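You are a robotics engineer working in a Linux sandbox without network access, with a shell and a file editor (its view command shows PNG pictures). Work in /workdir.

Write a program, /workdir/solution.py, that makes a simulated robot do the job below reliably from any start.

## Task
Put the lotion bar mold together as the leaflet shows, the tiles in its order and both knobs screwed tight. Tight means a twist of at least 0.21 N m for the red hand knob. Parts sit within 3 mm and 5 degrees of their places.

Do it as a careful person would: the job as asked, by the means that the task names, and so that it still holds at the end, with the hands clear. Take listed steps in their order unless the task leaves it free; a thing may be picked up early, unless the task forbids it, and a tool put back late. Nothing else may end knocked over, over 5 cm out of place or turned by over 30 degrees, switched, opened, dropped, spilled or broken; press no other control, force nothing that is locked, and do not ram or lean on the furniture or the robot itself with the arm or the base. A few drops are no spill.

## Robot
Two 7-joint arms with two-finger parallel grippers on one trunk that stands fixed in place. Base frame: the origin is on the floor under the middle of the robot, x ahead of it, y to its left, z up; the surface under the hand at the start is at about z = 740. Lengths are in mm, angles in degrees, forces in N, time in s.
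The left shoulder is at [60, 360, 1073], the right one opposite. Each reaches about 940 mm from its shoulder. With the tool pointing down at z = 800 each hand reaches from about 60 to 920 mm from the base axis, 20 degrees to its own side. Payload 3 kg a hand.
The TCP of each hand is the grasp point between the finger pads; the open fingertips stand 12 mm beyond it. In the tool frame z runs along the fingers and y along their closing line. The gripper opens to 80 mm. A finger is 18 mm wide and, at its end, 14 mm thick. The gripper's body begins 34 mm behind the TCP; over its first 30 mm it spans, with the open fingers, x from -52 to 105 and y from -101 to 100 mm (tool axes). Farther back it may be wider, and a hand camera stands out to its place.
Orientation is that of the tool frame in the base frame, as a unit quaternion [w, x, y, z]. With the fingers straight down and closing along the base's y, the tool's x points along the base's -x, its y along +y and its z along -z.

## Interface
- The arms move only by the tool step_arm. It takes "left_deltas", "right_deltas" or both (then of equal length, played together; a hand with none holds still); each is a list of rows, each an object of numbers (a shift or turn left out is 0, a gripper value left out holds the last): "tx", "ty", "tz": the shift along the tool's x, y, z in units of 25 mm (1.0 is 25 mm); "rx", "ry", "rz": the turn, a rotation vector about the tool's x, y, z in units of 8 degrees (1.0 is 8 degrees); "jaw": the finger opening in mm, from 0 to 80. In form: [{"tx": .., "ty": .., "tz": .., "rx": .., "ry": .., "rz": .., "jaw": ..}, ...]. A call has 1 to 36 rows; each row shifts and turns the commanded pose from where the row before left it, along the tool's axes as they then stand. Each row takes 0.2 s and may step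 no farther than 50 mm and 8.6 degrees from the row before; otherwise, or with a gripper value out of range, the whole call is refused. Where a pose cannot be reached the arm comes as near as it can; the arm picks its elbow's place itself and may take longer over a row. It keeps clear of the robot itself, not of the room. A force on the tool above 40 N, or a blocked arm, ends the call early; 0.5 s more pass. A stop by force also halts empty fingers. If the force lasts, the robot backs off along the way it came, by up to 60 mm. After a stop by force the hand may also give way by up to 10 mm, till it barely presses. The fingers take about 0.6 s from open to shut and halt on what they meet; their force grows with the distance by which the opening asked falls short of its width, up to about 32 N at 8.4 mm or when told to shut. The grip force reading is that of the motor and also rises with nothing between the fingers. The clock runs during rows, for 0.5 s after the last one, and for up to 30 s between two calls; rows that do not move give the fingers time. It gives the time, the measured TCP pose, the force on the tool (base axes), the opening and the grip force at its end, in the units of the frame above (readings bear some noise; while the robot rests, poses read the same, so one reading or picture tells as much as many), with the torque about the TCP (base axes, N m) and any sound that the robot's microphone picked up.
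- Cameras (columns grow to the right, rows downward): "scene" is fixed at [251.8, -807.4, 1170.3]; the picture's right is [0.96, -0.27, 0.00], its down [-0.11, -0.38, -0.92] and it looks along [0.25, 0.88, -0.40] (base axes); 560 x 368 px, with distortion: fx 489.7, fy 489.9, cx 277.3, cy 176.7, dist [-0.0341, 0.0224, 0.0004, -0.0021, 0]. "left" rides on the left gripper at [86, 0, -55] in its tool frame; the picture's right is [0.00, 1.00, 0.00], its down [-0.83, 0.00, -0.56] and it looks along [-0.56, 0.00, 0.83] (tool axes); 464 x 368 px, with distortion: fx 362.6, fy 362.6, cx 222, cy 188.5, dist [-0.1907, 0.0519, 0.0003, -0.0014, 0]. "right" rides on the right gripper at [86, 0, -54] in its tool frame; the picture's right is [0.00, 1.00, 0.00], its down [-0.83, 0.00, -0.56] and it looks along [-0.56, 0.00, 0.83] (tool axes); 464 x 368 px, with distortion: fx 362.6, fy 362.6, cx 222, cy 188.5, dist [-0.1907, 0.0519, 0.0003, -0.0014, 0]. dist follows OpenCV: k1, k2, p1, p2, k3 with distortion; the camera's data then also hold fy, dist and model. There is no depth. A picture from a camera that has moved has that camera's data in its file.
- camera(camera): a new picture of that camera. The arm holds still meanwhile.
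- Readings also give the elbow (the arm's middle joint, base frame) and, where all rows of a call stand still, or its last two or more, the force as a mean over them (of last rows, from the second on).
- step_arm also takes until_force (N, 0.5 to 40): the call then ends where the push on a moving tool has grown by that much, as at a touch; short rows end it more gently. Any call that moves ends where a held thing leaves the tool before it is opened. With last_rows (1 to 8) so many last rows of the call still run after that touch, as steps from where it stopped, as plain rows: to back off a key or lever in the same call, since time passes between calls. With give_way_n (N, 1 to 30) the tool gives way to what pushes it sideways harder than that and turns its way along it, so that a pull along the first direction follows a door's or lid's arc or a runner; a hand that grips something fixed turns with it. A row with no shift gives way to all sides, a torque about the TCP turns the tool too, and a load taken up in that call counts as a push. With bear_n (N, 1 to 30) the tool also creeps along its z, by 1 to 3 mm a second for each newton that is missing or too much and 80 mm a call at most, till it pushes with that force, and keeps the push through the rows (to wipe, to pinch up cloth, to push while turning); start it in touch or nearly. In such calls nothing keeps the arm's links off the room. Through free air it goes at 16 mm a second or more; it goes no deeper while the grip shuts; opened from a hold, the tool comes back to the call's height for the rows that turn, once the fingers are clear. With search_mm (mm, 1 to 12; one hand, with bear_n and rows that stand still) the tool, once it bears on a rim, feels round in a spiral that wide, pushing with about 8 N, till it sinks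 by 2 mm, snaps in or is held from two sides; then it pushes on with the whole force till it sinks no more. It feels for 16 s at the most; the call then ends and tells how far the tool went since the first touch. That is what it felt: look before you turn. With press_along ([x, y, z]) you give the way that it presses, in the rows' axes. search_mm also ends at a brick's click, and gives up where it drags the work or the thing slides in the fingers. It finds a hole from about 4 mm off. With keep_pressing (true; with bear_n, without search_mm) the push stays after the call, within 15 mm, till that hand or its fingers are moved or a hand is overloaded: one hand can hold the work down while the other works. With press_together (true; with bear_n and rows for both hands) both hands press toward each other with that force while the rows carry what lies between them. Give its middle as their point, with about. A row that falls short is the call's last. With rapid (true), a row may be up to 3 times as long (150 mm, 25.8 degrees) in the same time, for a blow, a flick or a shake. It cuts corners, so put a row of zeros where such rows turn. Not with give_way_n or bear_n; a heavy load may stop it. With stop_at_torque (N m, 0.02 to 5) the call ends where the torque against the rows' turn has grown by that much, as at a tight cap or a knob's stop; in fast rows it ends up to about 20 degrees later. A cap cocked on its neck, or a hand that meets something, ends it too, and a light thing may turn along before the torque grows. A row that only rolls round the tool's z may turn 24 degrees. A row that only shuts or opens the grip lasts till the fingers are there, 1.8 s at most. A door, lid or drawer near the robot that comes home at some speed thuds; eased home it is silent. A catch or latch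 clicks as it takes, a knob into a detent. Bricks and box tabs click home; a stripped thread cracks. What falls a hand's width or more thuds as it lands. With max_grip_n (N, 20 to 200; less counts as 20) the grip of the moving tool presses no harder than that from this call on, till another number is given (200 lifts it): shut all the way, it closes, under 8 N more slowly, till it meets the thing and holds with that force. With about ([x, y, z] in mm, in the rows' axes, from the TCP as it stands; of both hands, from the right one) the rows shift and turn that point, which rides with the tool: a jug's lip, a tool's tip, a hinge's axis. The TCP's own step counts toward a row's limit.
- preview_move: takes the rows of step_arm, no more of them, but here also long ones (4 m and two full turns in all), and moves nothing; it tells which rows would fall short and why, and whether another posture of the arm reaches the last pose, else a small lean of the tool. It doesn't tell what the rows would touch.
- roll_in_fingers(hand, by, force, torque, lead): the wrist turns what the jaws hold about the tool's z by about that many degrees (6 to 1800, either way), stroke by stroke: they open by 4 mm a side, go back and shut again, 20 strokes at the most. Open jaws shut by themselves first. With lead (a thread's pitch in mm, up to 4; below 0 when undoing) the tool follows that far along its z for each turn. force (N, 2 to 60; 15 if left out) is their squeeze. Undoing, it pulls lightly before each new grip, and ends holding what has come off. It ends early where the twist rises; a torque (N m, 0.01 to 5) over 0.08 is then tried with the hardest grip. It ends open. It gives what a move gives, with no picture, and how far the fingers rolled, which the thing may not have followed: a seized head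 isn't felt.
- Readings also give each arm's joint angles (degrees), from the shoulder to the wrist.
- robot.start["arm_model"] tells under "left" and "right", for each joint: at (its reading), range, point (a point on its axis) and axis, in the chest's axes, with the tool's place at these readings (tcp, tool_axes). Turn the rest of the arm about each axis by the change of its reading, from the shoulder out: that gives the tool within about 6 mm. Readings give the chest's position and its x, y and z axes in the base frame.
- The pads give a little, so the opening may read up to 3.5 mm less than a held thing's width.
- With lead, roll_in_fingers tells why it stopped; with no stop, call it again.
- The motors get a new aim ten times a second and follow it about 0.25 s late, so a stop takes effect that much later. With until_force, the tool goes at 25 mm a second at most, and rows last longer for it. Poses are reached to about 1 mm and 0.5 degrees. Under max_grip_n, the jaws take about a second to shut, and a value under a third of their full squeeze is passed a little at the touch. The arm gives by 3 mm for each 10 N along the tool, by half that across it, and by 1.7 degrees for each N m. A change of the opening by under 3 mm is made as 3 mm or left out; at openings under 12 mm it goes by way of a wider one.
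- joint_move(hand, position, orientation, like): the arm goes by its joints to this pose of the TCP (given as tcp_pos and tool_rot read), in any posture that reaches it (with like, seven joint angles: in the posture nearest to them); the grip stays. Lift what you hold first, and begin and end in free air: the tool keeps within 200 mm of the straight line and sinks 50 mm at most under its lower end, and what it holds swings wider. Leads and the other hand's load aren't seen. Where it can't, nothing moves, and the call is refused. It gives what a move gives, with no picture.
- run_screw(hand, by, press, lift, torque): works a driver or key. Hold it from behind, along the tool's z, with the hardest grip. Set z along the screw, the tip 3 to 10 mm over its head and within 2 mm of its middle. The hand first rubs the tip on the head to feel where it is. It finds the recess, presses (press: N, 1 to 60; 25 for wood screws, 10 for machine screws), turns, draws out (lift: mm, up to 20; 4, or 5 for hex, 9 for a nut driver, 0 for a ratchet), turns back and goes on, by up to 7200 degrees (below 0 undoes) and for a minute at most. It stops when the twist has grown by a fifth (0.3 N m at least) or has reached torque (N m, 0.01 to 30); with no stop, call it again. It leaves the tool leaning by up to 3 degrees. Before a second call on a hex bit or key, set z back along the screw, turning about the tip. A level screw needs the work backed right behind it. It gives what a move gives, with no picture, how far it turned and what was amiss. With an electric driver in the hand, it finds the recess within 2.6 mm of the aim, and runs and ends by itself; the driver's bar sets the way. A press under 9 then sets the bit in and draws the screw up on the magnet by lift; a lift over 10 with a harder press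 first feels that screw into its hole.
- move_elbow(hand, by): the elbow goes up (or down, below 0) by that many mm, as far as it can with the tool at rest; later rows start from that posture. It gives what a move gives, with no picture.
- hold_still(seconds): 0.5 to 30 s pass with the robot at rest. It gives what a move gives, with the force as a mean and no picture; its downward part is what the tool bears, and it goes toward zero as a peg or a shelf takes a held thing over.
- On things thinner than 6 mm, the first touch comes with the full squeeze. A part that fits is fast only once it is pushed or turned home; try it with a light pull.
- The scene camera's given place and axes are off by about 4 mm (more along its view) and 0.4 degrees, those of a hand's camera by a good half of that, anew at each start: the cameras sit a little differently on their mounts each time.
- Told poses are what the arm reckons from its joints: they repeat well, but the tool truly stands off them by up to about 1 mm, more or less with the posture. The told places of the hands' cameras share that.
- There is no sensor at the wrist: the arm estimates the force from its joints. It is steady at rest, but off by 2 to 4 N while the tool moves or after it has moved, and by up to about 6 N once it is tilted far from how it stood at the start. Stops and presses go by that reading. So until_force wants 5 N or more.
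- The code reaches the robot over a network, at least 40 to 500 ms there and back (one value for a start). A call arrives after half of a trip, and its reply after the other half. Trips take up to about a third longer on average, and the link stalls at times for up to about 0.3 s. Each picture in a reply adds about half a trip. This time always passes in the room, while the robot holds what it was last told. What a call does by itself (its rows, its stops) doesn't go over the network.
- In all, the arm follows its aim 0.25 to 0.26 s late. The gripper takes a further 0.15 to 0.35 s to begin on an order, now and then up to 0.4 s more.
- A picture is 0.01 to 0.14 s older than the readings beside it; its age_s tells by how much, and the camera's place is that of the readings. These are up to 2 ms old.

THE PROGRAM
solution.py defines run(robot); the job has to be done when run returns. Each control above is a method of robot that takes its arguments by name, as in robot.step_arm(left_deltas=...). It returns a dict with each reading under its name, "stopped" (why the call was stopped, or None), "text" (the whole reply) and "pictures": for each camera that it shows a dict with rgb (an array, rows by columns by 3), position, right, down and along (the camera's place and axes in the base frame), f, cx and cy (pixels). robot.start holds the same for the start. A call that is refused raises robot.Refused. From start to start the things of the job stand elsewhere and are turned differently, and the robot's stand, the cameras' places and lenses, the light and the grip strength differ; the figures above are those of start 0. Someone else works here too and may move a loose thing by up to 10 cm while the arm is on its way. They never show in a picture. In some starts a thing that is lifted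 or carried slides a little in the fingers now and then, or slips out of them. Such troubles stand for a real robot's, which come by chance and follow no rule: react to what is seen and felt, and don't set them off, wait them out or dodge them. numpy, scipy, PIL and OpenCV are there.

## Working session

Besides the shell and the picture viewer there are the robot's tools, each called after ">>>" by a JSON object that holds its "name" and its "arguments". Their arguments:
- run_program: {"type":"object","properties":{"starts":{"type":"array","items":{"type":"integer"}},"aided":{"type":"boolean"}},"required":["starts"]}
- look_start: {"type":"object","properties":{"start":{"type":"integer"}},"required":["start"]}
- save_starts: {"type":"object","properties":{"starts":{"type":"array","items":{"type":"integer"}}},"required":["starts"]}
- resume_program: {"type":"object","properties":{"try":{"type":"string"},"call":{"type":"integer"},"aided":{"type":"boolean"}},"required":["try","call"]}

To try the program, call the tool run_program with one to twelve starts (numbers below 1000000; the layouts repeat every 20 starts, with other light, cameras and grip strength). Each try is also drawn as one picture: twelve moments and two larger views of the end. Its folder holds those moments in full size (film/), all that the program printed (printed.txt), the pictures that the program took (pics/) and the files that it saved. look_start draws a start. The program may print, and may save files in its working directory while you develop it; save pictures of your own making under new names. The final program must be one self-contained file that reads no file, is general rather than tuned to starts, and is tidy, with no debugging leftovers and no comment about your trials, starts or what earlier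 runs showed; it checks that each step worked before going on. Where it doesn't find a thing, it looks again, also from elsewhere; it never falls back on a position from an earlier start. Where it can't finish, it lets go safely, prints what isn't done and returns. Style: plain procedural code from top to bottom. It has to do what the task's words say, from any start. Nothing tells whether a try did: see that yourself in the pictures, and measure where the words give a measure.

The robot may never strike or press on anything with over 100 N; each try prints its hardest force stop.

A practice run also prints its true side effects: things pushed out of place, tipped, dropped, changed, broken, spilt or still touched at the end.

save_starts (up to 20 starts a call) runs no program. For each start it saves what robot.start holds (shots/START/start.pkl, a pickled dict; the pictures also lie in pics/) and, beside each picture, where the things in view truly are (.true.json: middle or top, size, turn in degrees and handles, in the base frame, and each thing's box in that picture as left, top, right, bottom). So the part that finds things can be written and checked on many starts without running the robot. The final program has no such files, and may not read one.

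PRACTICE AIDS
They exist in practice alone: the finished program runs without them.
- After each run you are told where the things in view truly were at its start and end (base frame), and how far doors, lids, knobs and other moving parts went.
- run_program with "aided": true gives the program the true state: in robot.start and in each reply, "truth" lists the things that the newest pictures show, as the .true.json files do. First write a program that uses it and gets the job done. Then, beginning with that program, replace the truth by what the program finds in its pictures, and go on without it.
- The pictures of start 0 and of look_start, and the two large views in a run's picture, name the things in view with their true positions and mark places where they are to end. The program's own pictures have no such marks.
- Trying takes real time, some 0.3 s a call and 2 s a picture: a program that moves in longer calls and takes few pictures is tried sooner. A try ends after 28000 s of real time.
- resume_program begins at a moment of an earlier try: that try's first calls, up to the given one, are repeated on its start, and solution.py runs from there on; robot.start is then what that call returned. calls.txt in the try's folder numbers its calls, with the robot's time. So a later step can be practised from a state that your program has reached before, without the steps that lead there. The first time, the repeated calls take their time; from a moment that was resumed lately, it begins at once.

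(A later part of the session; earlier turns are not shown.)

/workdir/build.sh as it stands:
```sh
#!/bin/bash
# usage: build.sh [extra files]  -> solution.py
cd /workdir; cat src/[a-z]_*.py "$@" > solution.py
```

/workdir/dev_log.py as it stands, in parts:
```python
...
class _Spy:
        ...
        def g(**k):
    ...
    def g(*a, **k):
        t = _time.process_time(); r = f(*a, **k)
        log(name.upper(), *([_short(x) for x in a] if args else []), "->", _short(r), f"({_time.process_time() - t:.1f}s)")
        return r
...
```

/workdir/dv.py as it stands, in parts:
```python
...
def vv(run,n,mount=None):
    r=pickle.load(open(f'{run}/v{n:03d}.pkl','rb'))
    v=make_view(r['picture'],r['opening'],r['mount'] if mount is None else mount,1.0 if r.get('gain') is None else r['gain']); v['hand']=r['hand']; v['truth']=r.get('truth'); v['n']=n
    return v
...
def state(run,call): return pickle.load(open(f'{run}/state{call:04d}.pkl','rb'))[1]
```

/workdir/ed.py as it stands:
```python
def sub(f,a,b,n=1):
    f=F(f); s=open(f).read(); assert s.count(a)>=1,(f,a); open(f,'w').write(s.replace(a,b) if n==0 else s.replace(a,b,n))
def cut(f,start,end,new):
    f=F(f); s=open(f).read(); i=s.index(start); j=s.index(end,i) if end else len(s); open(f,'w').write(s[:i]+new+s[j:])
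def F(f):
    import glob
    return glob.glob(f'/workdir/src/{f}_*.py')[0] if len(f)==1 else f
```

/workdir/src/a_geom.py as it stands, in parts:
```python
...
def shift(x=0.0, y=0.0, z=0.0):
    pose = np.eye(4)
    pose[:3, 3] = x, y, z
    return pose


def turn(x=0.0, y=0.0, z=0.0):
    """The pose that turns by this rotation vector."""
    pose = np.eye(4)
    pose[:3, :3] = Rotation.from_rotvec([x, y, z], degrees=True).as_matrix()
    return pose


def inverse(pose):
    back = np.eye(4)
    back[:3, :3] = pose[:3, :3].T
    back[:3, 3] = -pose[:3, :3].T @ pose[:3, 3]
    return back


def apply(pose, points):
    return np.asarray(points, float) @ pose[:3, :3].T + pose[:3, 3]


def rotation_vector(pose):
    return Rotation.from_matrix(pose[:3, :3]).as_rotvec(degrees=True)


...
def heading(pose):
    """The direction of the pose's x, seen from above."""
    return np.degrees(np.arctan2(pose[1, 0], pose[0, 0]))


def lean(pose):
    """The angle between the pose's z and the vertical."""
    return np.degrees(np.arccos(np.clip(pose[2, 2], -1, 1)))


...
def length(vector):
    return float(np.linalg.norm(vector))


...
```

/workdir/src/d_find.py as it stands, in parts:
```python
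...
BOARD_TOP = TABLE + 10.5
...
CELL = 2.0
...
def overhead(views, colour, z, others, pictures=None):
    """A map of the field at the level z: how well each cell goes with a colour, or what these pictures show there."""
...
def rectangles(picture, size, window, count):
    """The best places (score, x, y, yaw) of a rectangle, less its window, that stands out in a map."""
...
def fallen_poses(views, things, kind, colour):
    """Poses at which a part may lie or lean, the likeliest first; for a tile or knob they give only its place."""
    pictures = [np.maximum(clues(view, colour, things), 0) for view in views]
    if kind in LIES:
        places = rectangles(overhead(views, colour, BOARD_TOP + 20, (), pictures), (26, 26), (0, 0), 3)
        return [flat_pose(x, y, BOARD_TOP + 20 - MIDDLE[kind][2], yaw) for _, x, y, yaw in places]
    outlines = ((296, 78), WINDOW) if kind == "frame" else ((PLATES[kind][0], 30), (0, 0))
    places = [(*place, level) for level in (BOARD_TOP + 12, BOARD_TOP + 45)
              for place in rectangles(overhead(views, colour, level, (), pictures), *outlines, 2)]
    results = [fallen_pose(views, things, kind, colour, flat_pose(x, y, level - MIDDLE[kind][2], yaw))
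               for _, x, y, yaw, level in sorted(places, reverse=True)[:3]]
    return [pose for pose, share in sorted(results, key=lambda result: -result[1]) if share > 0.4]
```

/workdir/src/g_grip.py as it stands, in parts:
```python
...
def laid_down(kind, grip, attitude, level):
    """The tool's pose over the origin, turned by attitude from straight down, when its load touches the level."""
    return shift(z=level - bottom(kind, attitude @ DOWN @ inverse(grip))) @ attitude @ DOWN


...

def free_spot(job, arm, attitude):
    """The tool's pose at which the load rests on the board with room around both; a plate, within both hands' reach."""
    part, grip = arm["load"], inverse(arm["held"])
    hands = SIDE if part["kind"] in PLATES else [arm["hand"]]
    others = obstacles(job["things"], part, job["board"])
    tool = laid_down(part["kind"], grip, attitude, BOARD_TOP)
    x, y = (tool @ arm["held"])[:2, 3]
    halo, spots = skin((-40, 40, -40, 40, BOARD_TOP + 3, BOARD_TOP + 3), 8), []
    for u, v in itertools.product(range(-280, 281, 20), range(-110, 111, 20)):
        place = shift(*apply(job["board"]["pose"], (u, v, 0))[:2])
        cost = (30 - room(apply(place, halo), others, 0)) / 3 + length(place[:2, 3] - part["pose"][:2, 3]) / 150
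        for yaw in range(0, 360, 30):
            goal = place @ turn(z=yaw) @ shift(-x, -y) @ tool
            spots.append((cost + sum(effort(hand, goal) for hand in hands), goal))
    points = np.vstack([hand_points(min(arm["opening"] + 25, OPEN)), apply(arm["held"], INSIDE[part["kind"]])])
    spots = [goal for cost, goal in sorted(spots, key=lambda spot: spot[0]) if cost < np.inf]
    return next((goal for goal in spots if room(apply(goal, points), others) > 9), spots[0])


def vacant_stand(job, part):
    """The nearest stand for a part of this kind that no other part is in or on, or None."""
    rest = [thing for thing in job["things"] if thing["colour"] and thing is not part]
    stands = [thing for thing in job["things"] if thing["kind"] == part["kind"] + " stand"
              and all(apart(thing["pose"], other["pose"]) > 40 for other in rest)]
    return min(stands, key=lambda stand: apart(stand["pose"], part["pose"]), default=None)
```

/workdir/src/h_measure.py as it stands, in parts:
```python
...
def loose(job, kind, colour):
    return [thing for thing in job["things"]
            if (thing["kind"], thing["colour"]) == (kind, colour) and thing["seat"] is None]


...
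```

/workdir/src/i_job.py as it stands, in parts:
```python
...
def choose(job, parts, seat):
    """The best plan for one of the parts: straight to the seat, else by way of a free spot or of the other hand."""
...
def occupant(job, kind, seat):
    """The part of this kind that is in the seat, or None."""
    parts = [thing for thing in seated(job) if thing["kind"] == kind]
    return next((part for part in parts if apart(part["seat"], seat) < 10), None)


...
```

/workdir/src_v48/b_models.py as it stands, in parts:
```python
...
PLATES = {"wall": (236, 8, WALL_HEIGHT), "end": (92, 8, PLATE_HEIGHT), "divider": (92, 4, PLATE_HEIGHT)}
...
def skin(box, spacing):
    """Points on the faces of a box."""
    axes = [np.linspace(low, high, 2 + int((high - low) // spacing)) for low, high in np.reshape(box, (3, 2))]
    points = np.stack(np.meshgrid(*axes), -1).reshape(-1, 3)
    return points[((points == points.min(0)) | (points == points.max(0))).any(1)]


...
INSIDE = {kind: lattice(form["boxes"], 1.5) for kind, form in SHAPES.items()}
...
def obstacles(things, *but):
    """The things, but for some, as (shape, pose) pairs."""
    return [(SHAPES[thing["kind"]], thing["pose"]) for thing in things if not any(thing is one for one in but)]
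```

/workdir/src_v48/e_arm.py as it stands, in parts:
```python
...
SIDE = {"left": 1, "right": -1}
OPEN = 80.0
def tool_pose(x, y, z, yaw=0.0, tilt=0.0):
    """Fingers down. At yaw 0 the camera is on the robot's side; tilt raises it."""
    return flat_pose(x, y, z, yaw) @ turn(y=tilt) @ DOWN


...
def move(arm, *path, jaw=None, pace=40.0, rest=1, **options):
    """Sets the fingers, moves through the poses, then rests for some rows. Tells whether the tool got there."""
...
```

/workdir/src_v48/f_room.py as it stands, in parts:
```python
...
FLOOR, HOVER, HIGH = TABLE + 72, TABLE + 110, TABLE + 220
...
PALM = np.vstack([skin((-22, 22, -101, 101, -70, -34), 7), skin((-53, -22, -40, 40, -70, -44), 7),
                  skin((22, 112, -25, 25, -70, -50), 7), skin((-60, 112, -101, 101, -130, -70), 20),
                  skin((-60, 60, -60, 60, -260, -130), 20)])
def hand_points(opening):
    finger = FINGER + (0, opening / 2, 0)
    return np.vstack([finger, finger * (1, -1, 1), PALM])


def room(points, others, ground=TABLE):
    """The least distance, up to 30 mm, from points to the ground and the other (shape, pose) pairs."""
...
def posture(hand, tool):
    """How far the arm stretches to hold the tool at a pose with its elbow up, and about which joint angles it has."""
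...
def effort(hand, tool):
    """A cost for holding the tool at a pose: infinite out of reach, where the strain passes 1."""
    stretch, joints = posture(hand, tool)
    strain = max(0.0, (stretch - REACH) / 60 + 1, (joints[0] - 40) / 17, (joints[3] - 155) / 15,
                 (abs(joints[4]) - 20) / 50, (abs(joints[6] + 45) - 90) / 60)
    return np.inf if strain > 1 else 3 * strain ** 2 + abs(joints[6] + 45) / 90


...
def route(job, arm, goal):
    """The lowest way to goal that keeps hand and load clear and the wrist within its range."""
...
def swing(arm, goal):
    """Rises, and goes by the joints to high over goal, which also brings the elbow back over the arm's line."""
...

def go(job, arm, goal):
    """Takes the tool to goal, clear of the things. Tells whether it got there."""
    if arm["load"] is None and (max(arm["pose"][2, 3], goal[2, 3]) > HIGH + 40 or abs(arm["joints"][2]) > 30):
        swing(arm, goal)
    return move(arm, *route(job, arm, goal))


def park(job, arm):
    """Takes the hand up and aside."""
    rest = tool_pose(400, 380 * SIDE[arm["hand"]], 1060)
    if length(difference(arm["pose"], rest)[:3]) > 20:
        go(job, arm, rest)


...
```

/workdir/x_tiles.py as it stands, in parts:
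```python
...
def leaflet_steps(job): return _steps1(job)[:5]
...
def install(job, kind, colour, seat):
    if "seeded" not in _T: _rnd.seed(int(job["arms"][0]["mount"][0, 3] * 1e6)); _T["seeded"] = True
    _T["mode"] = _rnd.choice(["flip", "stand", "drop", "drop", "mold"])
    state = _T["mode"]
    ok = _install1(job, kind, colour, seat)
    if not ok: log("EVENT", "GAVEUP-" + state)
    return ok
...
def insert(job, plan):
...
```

```bash
cd /workdir && cat > t_hit.py <<'EOF'
from dv import *
for run,call,goal in (('runs/049_start1044',45,(518.8,272.3,800.7,150,60,'left')),('runs/049_start1053',66,(522.5,193.3,788.6,120,52.5,'right'))):
    job=state(run,call)
    x,y,z,h,t,hand=goal
    tool=tool_pose(x,y,z,h+180,t)
    print(run,'tool',tool[:3,3],heading(tool),lean(tool),'z axis',tool[:3,2],posture(hand,tool))
    for th in job['things']:
        r=room(apply(tool,hand_points(54)),obstacles([th]),0)
        print('  ',th['colour'],th['kind'],th['pose'][:3,3],round(r,1)) if r<30 or th['kind'] in('leaflet','base') else None
    for name,pts in (('palm',PALM),):
        P=apply(tool,pts); print('   lowest',P[P[:,2].argmin()],pts[P[:,2].argmin()])
EOF
python t_hit.py; ls runs/049_start1044/film runs/049_start1053/film; grep -n "frame" runs/049_start1053/log.txt | grep FOUND | cut -c1-100
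```

```text
runs/049_start1044 tool [518.8 272.3 800.7] 149.99999999999997 120.00000000000001 z axis [-0.75  0.43 -0.5 ] (601.0459234522212, array([ 16.35,  47.24,   0.  ,  93.89, -11.93,  98.05,  -8.69]))
   None leaflet [702.78  38.33 739.56] 11.0
   None board [513.36  33.72 750.5 ] 26.3
   None base [515.21  34.86 750.5 ] -1.9
   dark frame [627.55  37.09 762.2 ] 16.9
   yellow tile [513.02 245.91 761.94] 25.2
   green tile [620.22 256.82 750.15] 15.4
   lowest [554.75 205.36 776.8 ] [-53. -40. -44.]
runs/049_start1053 tool [522.5 193.3 788.6] 120.00000000000001 127.50000000000001 z axis [-0.4   0.69 -0.61] (628.850133089398, array([40.82, 53.78,  0.  , 85.31, 68.68, 56.13, 52.88]))
   None leaflet [708.6  -10.93 739.56] 30.0
   None board [503.8  -13.09 750.5 ] 22.8
   None base [503.83 -13.82 750.5 ] -1.5
   dark frame [617.91 -13.9  762.2 ] 10.2
   green tile [620.02 196.06 751.68] 21.1
   lowest [521.44 115.13 773.34] [-53. -40. -44.]
runs/049_start1044/film:
00_0s.png
01_25s.png
02_63s.png
03_116s.png
04_169s.png
05_217s.png
06_302s.png
07_375s.png
08_516s.png
09_638s.png
10_840s.png
11_905s.png

runs/049_start1053/film:
00_0s.png
01_34s.png
02_61s.png
03_110s.png
04_171s.png
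05_217s.png
06_305s.png
07_377s.png
08_520s.png
09_725s.png
10_804s.png
11_926s.png
46:[39 61s] FOUND dark frame [618 -14 762]; pale wall [412 -13 750]; pale wall [366 -13 750]; teal e
539:[285 560s] FOUND dark frame [618 -14 762]; pale wall [412 -13 750]; pale wall [366 -13 750]; tea
781:[410 809s] FOUND dark frame [623 -28 762]; pale wall [412 -13 750]; pale wall [366 -13 750]; tea
```

View /workdir/runs/049_start1044/film.png

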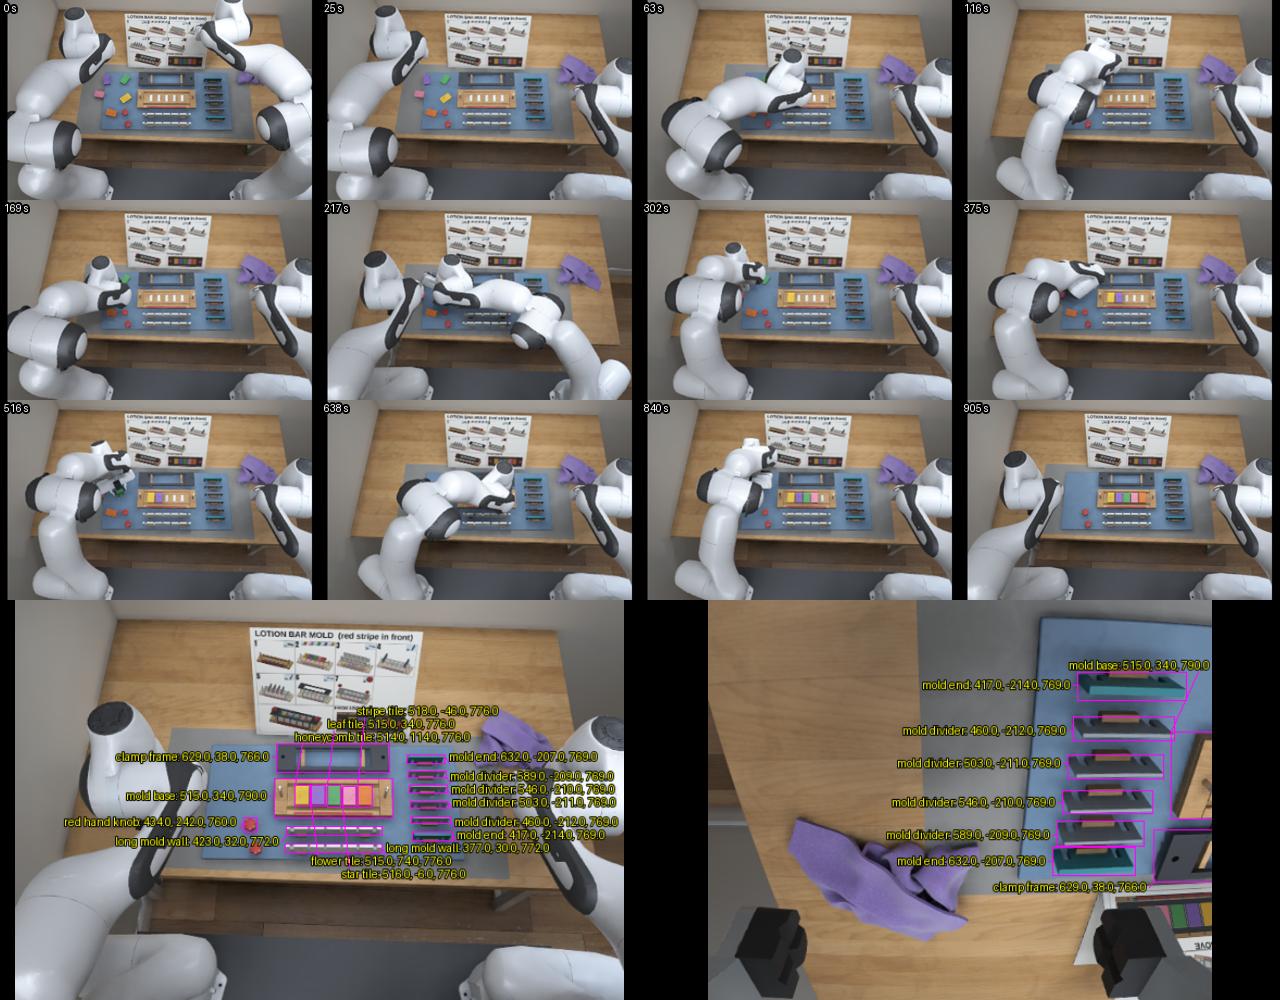

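```bash
cd /workdir && grep -h FREE_SPOT runs/049_*/log.txt runs/047_*/log.txt runs/042_*/log.txt | awk '{print $NF}' | tr -d '(s)' | sort -n | tr '\n' ' '; echo; awk '/^\[28[5-9] |^\[29. |^\[30[0-9] |^\[3[1-2]. |^\[35[4-9] |^\[36[0-7] /' runs/049_start1053/log.txt | grep -v "   fit\| look" | cut -c1-200 | sed 's/elb \[[^]]*\]//'
```

```text
0.6 0.6 0.6 0.7 0.7 0.7 0.7 0.7 0.7 0.7 0.7 0.7 0.7 0.7 0.7 0.7 0.7 0.7 0.7 0.7 0.7 0.7 0.7 0.7 0.7 0.7 0.7 0.7 0.7 0.7 0.7 0.8 0.8 0.8 0.8 0.8 0.8 0.8 0.8 0.8 0.8 0.8 0.8 0.8 0.8 0.8 0.8 0.8 0.9 0.9 0.9 0.9 0.9 0.9 0.9 0.9 0.9 0.9 0.9 0.9 0.9 1.0 1.0 1.0 1.0 1.0 1.0 1.1 6.4 6.4 7.9 8.5 
[285 560s] MEASURE_MOLD  -> True (1.0s)
[285 560s] FOUND dark frame [618 -14 762]; pale wall [412 -13 750]; pale wall [366 -13 750]; teal end [ 613 -259  750]; teal end [ 398 -259  750]; pale divider [ 527 -258  750]; pale divider [ 570 -25
[286 571s]  move r [ 547.  -103.   881.2] miss [-0.02  0.38  0.19  0.11 -0.04 -0.13] F [1.5 0.4 0.8] w 79.6  q [  23   17    4  127   -2   36 -105] {} 
[288 575s]  move r [ 514.6 -107.3  881.2] miss [ 1.13  0.26  0.09 -0.1  -0.06  0.  ] F [1.4 0.5 1.3] w 79.6  q [ 34  13  -4 134   2  34 -32] {} 
[289 575s] EVENT lies173
[289 575s] INSPECT  pink tile <[541.8 -86.4 786.3] h7.7 l173.0> -> True (1.0s)
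[289 575s] FIND_FALLEN   tile pink -> True (1.3s)
[289 575s] SEARCH_FOR  pink tile <[527.3 -32.  750.4] h179.1 l0.2> -> None (12.0s)
[289 575s] CHOOSE -> PLAN pink tile <[541.8 -86.4 786.3] h7.7 l173.0> right cost 6.8 grip <[ 2.6 -0.  -1.5] h180.0 l30.0> w34 tilt 58 seat None (2.3s)
[290 581s]  move r [544.5 -86.1 857.5] miss [-0.13 -0.4  -0.53 -0.07 -0.02 -0.1 ] F [ 1.1 -1.3 -0.1] w 79.6  q [ 57  22 -25 140   4  -1  25] {} 
[292 583s]  move r [544.5 -86.3 857.2] miss [ 0.03 -0.2  -0.06 -0.15 -0.01 -0.07] F [ 0.9 -1.2 -0.1] w 42.6  q [ 57  22 -25 140   4  -1  25] {'jaw': 42.5, 'rest': 0} 
[293 586s]  move r [544.2 -86.3 810. ] miss [ 0.06 -0.07 -0.16  0.1   0.15  0.14] F [ 1.3 -0.4 -1.6] w 42.6  q [ 48  28 -16 138   4  -6  23] {'pace': 15, 'rest': 2} 
[295 588s]  move r [544.  -85.4 787.6] miss [ 0.2  -0.05  0.34 -0.02 -0.05 -0.17] F [ 1.4 -1.3  0.7] w 42.6  q [ 48  32 -16 136   4  -7  24] {'pace': 5, 'until_force': 10} 
[296 590s]  move r [544.1 -85.4 787.8] miss [ 0.2  -0.03  0.17 -0.01 -0.03 -0.08] F [ 1.4 -1.3  0.8] w 33.6  q [ 48  32 -16 136   4  -7  24] {'jaw': 0, 'rest': 2} 
[297 592s]  move r [544.2 -85.4 812.9] miss [-0.3   0.19 -0.01  0.09 -0.03  0.1 ] F [ 1.4 -0.7  1.4] w 33.6  q [ 50  28 -18 137   4  -4  23] {'pace': 8} 
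[297 592s] PICK -> held (0.2s)
[297 592s] FREE_SPOT  right <[0. 0. 0.] h0.0 l57.5> -> <[595.6 204.8 775.2] h120.0 l122.5> (7.9s)
[298 605s]  move r [595.6 204.8 795.2] miss [-1.06  0.25 -0.07  0.15 -0.2   0.07] F [3.2 0.  2.1] w 33.6  q [35 67  2 62 65 65 58] {} 
[300 608s]  move r [595.6 204.8 774.1] miss [ 0.04  0.15  4.07 -0.06 -0.25  0.05] F [ 3.9 -0.2  2.7] w 33.6  q [35 70  2 60 64 65 58] {'pace': 4, 'until_force': 7} NOT
[301 610s]  move r [595.7 205.  778.2] miss [ 0.    0.    0.3  -0.09 -0.06  0.11] F [3.7 0.  2.7] w 45.6  q [35 70  2 60 64 65 58] {'jaw': 46.0, 'rest': 2} 
[302 611s]  move r [610.4 179.5 797.3] miss [ 0.29  0.2  -0.78  0.01  0.05  0.08] F [3.6 0.7 1.2] w 45.6  q [33 66  2 62 64 67 57] {'pace': 12} 
[302 611s] SET_DOWN  right 34 <[0. 0. 0.] h0.0 l57.5> -> None (8.0s)
[303 613s]  move r [610.5 179.6 960. ] miss [ 0.14 -0.7  -0.52 -0.1  -0.03 -0.07] F [3.7 0.9 0.6] w 45.6  q [32 49  2 71 61 71 66] {'rest': 0} 
[304 617s]  swing r [ 400. -380. 1060.] miss [ 0.39 -0.33  0.88  0.34  0.23 -0.11] q [ -3 -37  -1 155   0  62  -3]
[305 618s]  move r [ 400. -380. 1060.] miss [-0.21 -0.13 -0.82 -0.23 -0.46 -0.  ] F [ 1.3 -0.7  1.4] w 45.6  q [ -3 -38   0 156   0  61  -3] {} 
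[306 621s]  swing l [572.5 231.1 960. ] miss [-0.23 -0.23  0.26 -0.04 -0.11 -0.18] q [  9   5   5 130   0  45 -31]
[307 622s]  move l [572.5 231.1 888.3] miss [-0.33  0.67 -0.23 -0.06  0.15  0.33] F [-0.1 -0.1  0.2] w 79.6  q [ 13  13   1 132   0  35 -31] {} 
[309 626s]  move l [605.  235.4 888.3] miss [ 0.41 -0.21 -0.33  0.1   0.06  0.1 ] F [-1.1 -0.1 -1. ] w 79.6  q [   2   18   11  125   -6   38 -103] {} 
[310 626s] EVENT lies90e
[310 626s] INSPECT  pink tile <[594.3 206.5 778.1] h-119.7 l89.8> -> True (1.0s)
[310 626s] SEARCH_FOR  pink tile <[594.3 206.5 778.1] h-119.7 l89.8> -> None (1.0s)
[310 626s] CHOOSE -> PLAN pink tile <[594.3 206.5 778.1] h-119.7 l89.8> left cost 11.4 grip <[18.1  0.  11.3] h180.0 l112.5> w34 tilt 55 seat None (5.0s)
[311 635s]  move l [588.4 216.1 866.3] miss [-0.23  0.58 -0.22 -0.03  0.    0.12] F [0.6 0.7 1. ] w 79.6  q [ -6  18  22 136  38  14 -81] {} 
[313 637s]  move l [588.3 216.4 866.2] miss [-0.01  0.09 -0.11  0.06  0.09 -0.05] F [0.8 0.7 1.3] w 42.6  q [ -6  18  22 136  38  14 -80] {'jaw': 42.5, 'rest': 0} 
[314 639s]  move l [588.3 216.4 817.9] miss [ 0.51 -0.67  0.23  0.05  0.08  0.18] F [-0.8 -0.1  0.7] w 42.6  q [ -8  26  24 134  40   8 -85] {'pace': 15, 'rest': 2} 
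[316 642s]  move l [588.4 216.5 795.9] miss [ 0.45  0.16 -0.59  0.07  0.06  0.1 ] F [ 0.5 -0.4  1.6] w 42.6  q [ -8  30  25 133  42   6 -88] {'pace': 5, 'until_force': 10} 
[317 644s]  move l [588.6 216.6 795.7] miss [ 0.13  0.08 -0.29 -0.03  0.02 -0.37] F [0.5 0.  1.7] w 34.2  q [ -8  30  25 133  42   6 -89] {'jaw': 0, 'rest': 2} 
[318 645s]  move l [588.7 216.7 820.5] miss [-0.24 -0.36  0.15 -0.01  0.01 -0.19] F [ 0.   1.9 -0.9] w 34.2  q [ -7  25  24 134  41   9 -86] {'pace': 8} 
[318 645s] PICK -> held (0.2s)
[318 645s] FREE_SPOT  left <[0. 0. 0.] h0.0 l55.0> -> <[547.3 214.1 770.9] h-150.0 l125.0> (0.8s)
[319 651s]  move l [547.3 214.1 790.9] miss [-0.43 -0.32 -0.06  0.   -0.12  0.08] F [-1.8  0.3  1. ] w 34.2  q [ 25  49 -22  96  42  94  12] {} 
[321 654s]  move l [547.3 214.1 769.9] miss [-0.33 -0.02  1.21 -0.11  0.12 -0.02] F [-1.4  1.2  4.5] w 34.2  q [ 24  51 -22  95  42  93  12] {'pace': 4, 'until_force': 7} 
[322 656s]  move l [547.1 214.1 770.5] miss [-0.16  0.09 -0.6  -0.06  0.06 -0.01] F [-0.2  0.4  1.9] w 46.2  q [ 24  51 -22  95  42  93  12] {'jaw': 46.0, 'rest': 2} 
[323 658s]  move l [571.9 228.5 790.2] miss [-0.45 -0.31 -0.51 -0.03  0.03 -0.01] F [-0.3  0.  -0.1] w 46.2  q [ 22  52 -22  89  41  97  13] {'pace': 12} 
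[323 658s] SET_DOWN  left 34 <[0. 0. 0.] h0.0 l55.0> -> None (0.9s)
[324 662s]  move l [519.6 229.3 872.6] miss [-0.3   0.07 -0.27  0.04 -0.16 -0.  ] F [ 1.4  0.  -0.6] w 46.2  q [ 34   9 -17 142   5  29 -48] {} 
[325 664s]  move l [519.4 229.4 872.5] miss [-0.15  0.04 -0.04 -0.08 -0.02 -0.  ] F [ 0.9 -0.4 -0.2] w 80.0  q [ 34   9 -17 142   5  29 -48] {'jaw': 80.0} 
[327 668s]  move l [552.  225.1 872.6] miss [ 0.14  0.04 -0.37  0.17  0.19 -0.08] F [0.7 0.1 0.4] w 80.0  q [  25   13  -10  135    4   32 -123] {} 
[328 668s] EVENT lies0
[328 668s] INSPECT  pink tile <[534.  206.1 751.1] h30.1 l0.0> -> True (1.0s)
[328 668s] SEARCH_FOR  pink tile <[534.  206.1 751.1] h30.1 l0.0> -> None (1.0s)
[328 668s] CHOOSE -> PLAN pink tile <[534.  206.1 751.1] h30.1 l0.0> left cost 1.6 grip <[-0.  -2.  14.2] h90.0 l180.0> w54 tilt None seat <[40.  0. 20.] h90.0 l0.0> (0.2s)
[329 672s]  move l [535.  204.3 850. ] miss [ 0.61 -0.43  0.36 -0.26  0.02  0.39] F [0.4 1.2 0.9] w 80.0  q [ 39  16 -20 137  11  28 -50] {} 
[354 718s]  move l [514.8 292.6 850. ] miss [ 0.97 -0.69 -0.14  0.07 -0.14 -0.37] F [-1.5  0.9  0.7] w 79.6  q [ 42  30 -22 118 -25  75 -30] {} 
[356 720s]  move l [515.3 292.2 849.9] miss [ 0.48 -0.15  0.03  0.03 -0.07 -0.19] F [-1.5  0.8  0.7] w 42.6  q [ 42  30 -22 118 -25  75 -30] {'jaw': 42.5, 'rest': 0} 
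[357 722s]  move l [515.2 291.7 792. ] miss [-0.45  0.42  0.4   0.02 -0.11 -0.1 ] F [ 0.  -0.1  2.9] w 42.6  q [ 41  38 -20 116 -23  70 -28] {'pace': 15, 'rest': 2} 
[359 725s]  move l [515.4 291.2 770. ] miss [-0.61  0.38 -0.33  0.02 -0.11 -0.06] F [0.  0.5 0.7] w 42.6  q [ 40  41 -19 115 -23  68 -27] {'pace': 5, 'until_force': 10} 
[360 727s]  move l [515.1 291.4 769.8] miss [-0.   -0.01 -0.07  0.23  0.29  0.3 ] F [-1.1 -1.3  2.1] w 33.2  q [ 40  41 -19 114 -22  69 -27] {'jaw': 0, 'rest': 2} 
[361 729s]  move l [515.1 291.4 794.8] miss [ 0.1   0.4  -0.03  0.09  0.1   0.07] F [-0.8 -1.5  1. ] w 33.2  q [ 41  38 -21 116 -22  71 -28] {'pace': 8} 
[361 729s] PICK -> held (0.2s)
[361 729s] FREE_SPOT  left <[0. 0. 0.] h0.0 l37.5> -> <[537.1 270.6 794. ] h60.0 l142.5> (0.6s)
[362 734s]  move l [537.1 270.6 814. ] miss [-0.19 -0.32 -0.02  0.01 -0.04  0.07] F [ 1.7  0.9 -0.7] w 33.2  q [   2   26    0  125   40   57 -150] {} 
[363 734s] EVENT slid(-0,2,-10)
[364 737s]  move l [537.1 270.6 794. ] miss [ 0.11  0.48  0.47  0.06 -0.13  0.09] F [0.5 1.  3.2] w 33.2  q [   1   29    0  124   41   55 -151] {'pace': 4, 'until_force': 7} 
[365 739s]  move l [537.1 270.9 794.2] miss [-0.04  0.24  0.24 -0.02  0.03  0.03] F [0.4 0.2 1.5] w 46.2  q [   1   29    0  124   41   55 -151] {'jaw': 46.0, 'rest': 2} 
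[366 740s]  move l [547.7 289.4 822.1] miss [ 0.47 -0.13 -0.47  0.08  0.07 -0.02] F [ 0.6 -0.5 -0.3] w 46.2  q [   0   26   -1  123   38   59 -149] {'pace': 12} 
[366 740s] SET_DOWN  left 34 <[0. 0. 0.] h0.0 l37.5> -> None (0.7s)
[367 743s]  move l [544.8 284.2 888.6] miss [ 0.34 -0.11  0.24 -0.21  0.14 -0.1 ] F [-0.5 -0.5  0.8] w 46.2  q [  15    8   -6  139    2   33 -113] {} 
```

```bash
cd /workdir && cat > tmp/e2.py <<'EOF'
import sys; sys.path.insert(0,'/workdir')
from ed import *
cut('f','def go(','def park(','''def go(job, arm, goal):
    """Takes the tool to goal, clear of the things; by the joints if the way is out of reach. Tells whether it did."""
    if arm["load"] is None and (max(arm["pose"][2, 3], goal[2, 3]) > HIGH + 40 or abs(arm["joints"][2]) > 30):
        swing(arm, goal)
    there = move(arm, *route(job, arm, goal))
    if not there and not arm["stopped"]:
        swing(arm, goal)
        there = move(arm, *route(job, arm, goal))
    return there


''')
cut('g','def free_spot(','def vacant_stand(','''def free_spots(job, arm, attitude):
    """The tool's poses at which the load rests on the board, the best first; a plate, within both hands' reach."""
    part, grip = arm["load"], inverse(arm["held"])
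    hands = SIDE if part["kind"] in PLATES else [arm["hand"]]
    others = obstacles(job["things"], part, job["board"])
    tool = laid_down(part["kind"], grip, attitude, BOARD_TOP)
    x, y = (tool @ arm["held"])[:2, 3]
    halo, spots = skin((-40, 40, -40, 40, BOARD_TOP + 3, BOARD_TOP + 3), 8), []
    for u, v in itertools.product(range(-280, 281, 20), range(-110, 111, 20)):
        place = shift(*apply(job["board"]["pose"], (u, v, 0))[:2])
        cost = (30 - room(apply(place, halo), others, 0)) / 3 + length(place[:2, 3] - part["pose"][:2, 3]) / 150
        for yaw in range(0, 360, 30):
            goal = place @ turn(z=yaw) @ shift(-x, -y) @ tool
            spots.append((cost + sum(effort(hand, goal) for hand in hands), goal))
    return [goal for cost, goal in sorted(spots, key=lambda spot: spot[0]) if cost < np.inf]


def free_spot(job, arm, attitude):
    """The best spot with room around hand and load, if need be with the tool nearer to upright; else the roomiest."""
    others, best = obstacles(job["things"], arm["load"], job["board"]), (-np.inf, None)
    points = np.vstack([hand_points(min(arm["opening"] + 25, OPEN)), apply(arm["held"], INSIDE[arm["load"]["kind"]])])
    for share in (1, 0.85, 0.5, 0):
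        for goal in free_spots(job, arm, turn(*share * rotation_vector(attitude))):
            best = max(best, (room(apply(goal, points), others), goal), key=lambda pair: pair[0])
            if best[0] > 9:
                break
        if best[0] > 4 or lean(attitude) < 1:
            break
        arm["load"]["trouble"][arm["hand"]] += 2
    return best[1]


''')
EOF
python tmp/e2.py && cat > t_spot.py <<'EOF'
from dv import *
def case(run,call,hand):
    job=state(run,call); job['failed']=[]
    seat=[s for s in leaflet_steps(job) if occupant(job,s[1],s[3]) is None][0]
    part=loose(job,'tile',seat[2])[0]
    log=[l for l in open(run+'/log.txt') if l.startswith(f'[{call} ') and 'CHOOSE' in l][0]
    if 'l180' not in log and part['pose'][2,2]>0.9 and 'l0.0> left cost 13.9' not in log: pass
    plan=choose(job,[part],seat[3]); arm=plan['arm']; arm['load'],arm['held'],arm['opening']=part,inverse(plan['grip']),plan['width']
    t=time.time(); g=free_spot(job,arm,plan['attitude'])
    pts=np.vstack([hand_points(min(arm["opening"] + 25, OPEN)), apply(arm["held"], INSIDE['tile'])])
    print(run,call,arm['hand'],'w',plan['width'],'grip',round(lean(plan['grip'])),'att',round(lean(plan['attitude'])),'->',g[:3,3],'tilt',round(180-lean(g)),'room',round(room(apply(g,pts),obstacles(job['things'],part,job['board'])),1),'part lean',round(lean(g@arm['held'])),f'{time.time()-t:.1f}s',part['trouble'])
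case('runs/049_start1044',45,'left'); case('runs/049_start1053',66,'right'); case('runs/049_start1053',289,'right'); case('runs/049_start1044',81,'right')
EOF
python t_spot.py; grep -n "FIND_FALLEN\|INSPECT\|FOUND" runs/049_start1040/log.txt runs/049_start1043/log.txt | grep -v "True (" | cut -c1-170
```

```text
runs/049_start1044 45 left w 54 grip 23 att 60 -> [498.29 256.24 780.23] tilt 60 room 8.3 part lean 98 6.9s {'left': 0.0, 'right': 0.5}
runs/049_start1053 66 right w 54 grip 120 att 53 -> [561.78 246.65 772.49] tilt 45 room 6.6 part lean 15 18.2s {'left': 0.0, 'right': 2.5}
runs/049_start1053 289 right w 34 grip 30 att 58 -> [613.12 187.33 775.29] tilt 57 room 4.5 part lean 93 7.5s {'left': 0.0, 'right': 0.5}
runs/049_start1044 81 right w 34 grip 113 att 55 -> [512.06 288.21 787.88] tilt 28 room 11.0 part lean 40 14.3s {'left': 0.0, 'right': 4.5}
runs/049_start1040/log.txt:48:[41 50s] FOUND dark frame [624 -59 762]; pale wall [418 -59 750]; pale wall [372 -59 750]; teal end [ 405 -305  750]; teal end [ 620 -304  7
runs/049_start1040/log.txt:104:[63 100s] INSPECT  yellow tile <[519.2 201.3 777.4] h-157.5 l90.3> -> False (1.1s)
runs/049_start1040/log.txt:149:[103 152s] FOUND dark frame [624 -59 762]; pale wall [418 -59 750]; pale wall [372 -60 750]; teal end [ 405 -305  750]; teal end [ 620 -304
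runs/049_start1040/log.txt:319:[172 282s] INSPECT  purple tile <[539.3 220.7 777.3] h-125.2 l89.8> -> False (1.0s)
runs/049_start1040/log.txt:364:[212 332s] FOUND dark frame [624 -59 762]; pale wall [418 -59 750]; pale wall [372 -59 750]; teal end [ 405 -304  750]; teal end [ 620 -303
runs/049_start1040/log.txt:373:[220 353s] INSPECT  purple tile <[ 627.5 -519.   764.5] h150.0 l0.0> -> False (0.3s)
runs/049_start1040/log.txt:378:[224 358s] INSPECT  purple tile <[ 774.7 -505.8  764.5] h100.0 l0.0> -> False (0.3s)
runs/049_start1040/log.txt:383:[228 363s] INSPECT  purple tile <[ 744.  -522.   764.5] h0.0 l0.0> -> False (0.3s)
runs/049_start1040/log.txt:384:[228 363s] FIND_FALLEN   tile purple -> False (1.1s)
runs/049_start1040/log.txt:431:[270 417s] FOUND dark frame [624 -59 762]; pale wall [418 -60 750]; pale wall [372 -60 750]; teal end [ 405 -304  750]; teal end [ 620 -304
runs/049_start1043/log.txt:46:[39 43s] FOUND dark frame [725  40 762]; pale wall [474  40 750]; pale wall [520  40 750]; teal end [ 507 -205  750]; teal end [ 721 -205  7
runs/049_start1043/log.txt:106:[65 99s] INSPECT  yellow tile <[601.3 299.  767.9] h150.0 l92.2> -> False (1.0s)
runs/049_start1043/log.txt:149:[103 150s] FOUND dark frame [725  40 762]; pale wall [519  40 750]; pale wall [473  40 750]; teal end [ 506 -205  750]; teal end [ 722 -205
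runs/049_start1043/log.txt:323:[176 282s] INSPECT  purple tile <[600.9 319.4 767.8] h150.0 l92.5> -> False (1.0s)
runs/049_start1043/log.txt:366:[214 330s] FOUND dark frame [725  40 762]; pale wall [473  40 750]; pale wall [519  40 750]; teal end [ 507 -205  750]; teal end [ 721 -204
runs/049_start1043/log.txt:371:[218 345s] INSPECT  purple tile <[ 723.9 -352.8  764.5] h170.0 l0.0> -> False (0.3s)
runs/049_start1043/log.txt:376:[222 350s] INSPECT  purple tile <[ 692.1 -521.9  764.5] h170.0 l0.0> -> False (0.3s)
runs/049_start1043/log.txt:381:[226 356s] INSPECT  purple tile <[ 842.  -385.   764.5] h90.0 l0.0> -> False (0.3s)
runs/049_start1043/log.txt:382:[226 356s] FIND_FALLEN   tile purple -> False (1.1s)
runs/049_start1043/log.txt:427:[266 406s] FOUND dark frame [725  40 762]; pale wall [520  40 750]; pale wall [474  40 750]; teal end [ 507 -205  750]; teal end [ 722 -205
runs/049_start1043/log.txt:433:[270 424s] INSPECT  purple tile <[ 849.6 -399.9  744.5] h96.3 l0.0> -> False (0.4s)
runs/049_start1043/log.txt:479:[310 475s] FOUND dark frame [725  40 762]; pale wall [473  40 750]; pale wall [519  39 750]; teal end [ 507 -205  750]; teal end [ 721 -205
runs/049_start1043/log.txt:768:[438 705s] INSPECT  pink tile <[521.5 319.4 777.3] h-9.1 l89.7> -> False (1.0s)
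runs/049_start1043/log.txt:811:[476 752s] FOUND dark frame [725  40 762]; pale wall [474  40 750]; pale wall [519  40 750]; teal end [ 507 -205  750]; teal end [ 721 -205
```

```bash
cd /workdir && python - <<'EOF'
import sys; sys.path.insert(0,'/workdir')
from ed import *
sub('d','''        places = rectangles(overhead(views, colour, BOARD_TOP + 20, (), pictures), (26, 26), (0, 0), 3)
''','''        picture = overhead(views, colour, BOARD_TOP + 20, (), pictures)
        patches, _ = ndimage.label(picture > 0.1)
        small = np.bincount(patches.ravel())[patches] * CELL ** 2 < 7000
        places = rectangles(picture * small, (26, 26), (0, 0), 3)
''')
EOF
cat > t_fall.py <<'EOF'
from dv import *
import re
for run in sorted(glob.glob('runs/049_*')):
    L=open(run+'/log.txt').read().splitlines(); looks=[]; last=None; st=None
    for l in L:
        m=re.search(r' look (\d+)',l)
        if m: looks.append(int(m[1]))
        if 'FIND_MOLD' in l: sv=looks[-10:]
        if 'MOUNT' in l: st=int(l[1:].split()[0]); colour=l.split()[-1]
        if 'INSPECT' in l and 'True' in l: last=l
        if 'FIND_FALLEN' in l and 'tile' in l:
            job=state(run,st); things=[t for t in job['things'] if not(t['kind']=='tile' and t['colour']==colour)]
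            views=[vv(run,n) for n in sv]
            print(run[-4:],l.split(']')[0],colour,l.split('->')[1][:6],[p[:2,3].round().tolist() for p in fallen_poses(views,things,'tile',colour)], last.split('<')[1][:22] if 'True' in l else '')
EOF
python t_fall.py
```

```text
1040 [107 168s yellow  True  [[513.0, 198.0], [512.0, 223.0]] [507.4 194.4 778. ] h-
1040 [228 363s purple  False [[771.0, -507.0], [537.0, 216.0], [527.0, 240.0]] 
1040 [274 432s purple  True  [[534.0, 220.0], [525.0, 241.0], [543.0, 197.0]] [527.5 214.3 777.9] h-
1041 [247 394s green  True  [[675.0, 104.0], [707.0, 101.0]] [684.1 105.6 786.9] h1
1042 [103 174s yellow  True  [[580.0, 198.0], [602.0, 222.0]] [584.4 213.5 783.5] h4
1043 [111 171s yellow  True  [[586.0, 299.0], [609.0, 283.0]] [594.9 288.9 767.3] h1
1043 [226 356s purple  False [[581.0, 318.0], [610.0, 305.0], [868.0, -411.0]] 
1043 [488 780s pink  True  [[518.0, 321.0], [517.0, 298.0]] [508.8 319.9 777.8] h-
1044 [235 493s green  True  [[533.0, 272.0]] [527.8 270.  777.3] h0
1044 [385 801s orange  True  [[508.0, 312.0], [520.0, 291.0]] [503.5 306.9 777.2] h-
1046 [146 231s purple  True  [[519.0, 230.0], [528.0, 206.0], [516.0, 253.0]] [511.7 223.6 778.5] h1
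1053 [289 575s pink  True  [[528.0, -84.0], [558.0, -88.0]] [541.8 -86.4 786.3] h7
1053 [418 831s orange  True  [[530.0, 258.0]] [527.3 253.2 777.8] h-
```

```bash
cd /workdir && sed -i 's/\["flip", "stand", "drop", "drop", "mold"\]/["flip", "stand", "flip", "mold", "mold"]/' x_tiles.py && ./build.sh && python lint.py && ./build.sh dev_log.py x_tiles.py
```

```text
no docstring: ['shift', 'inverse', 'apply', 'rotation_vector', 'flat_pose', 'length', 'rectangle', 'uprights', 'circle', 'base_shape', 'wall_shape', 'frame_shape', 'knob_shape', 'in_picture', 'stepped', 'take_reading', 'look', 'hand_points', 'seated', 'loose', 'cheapest', 'open_steps', 'run']
1969 lines
```

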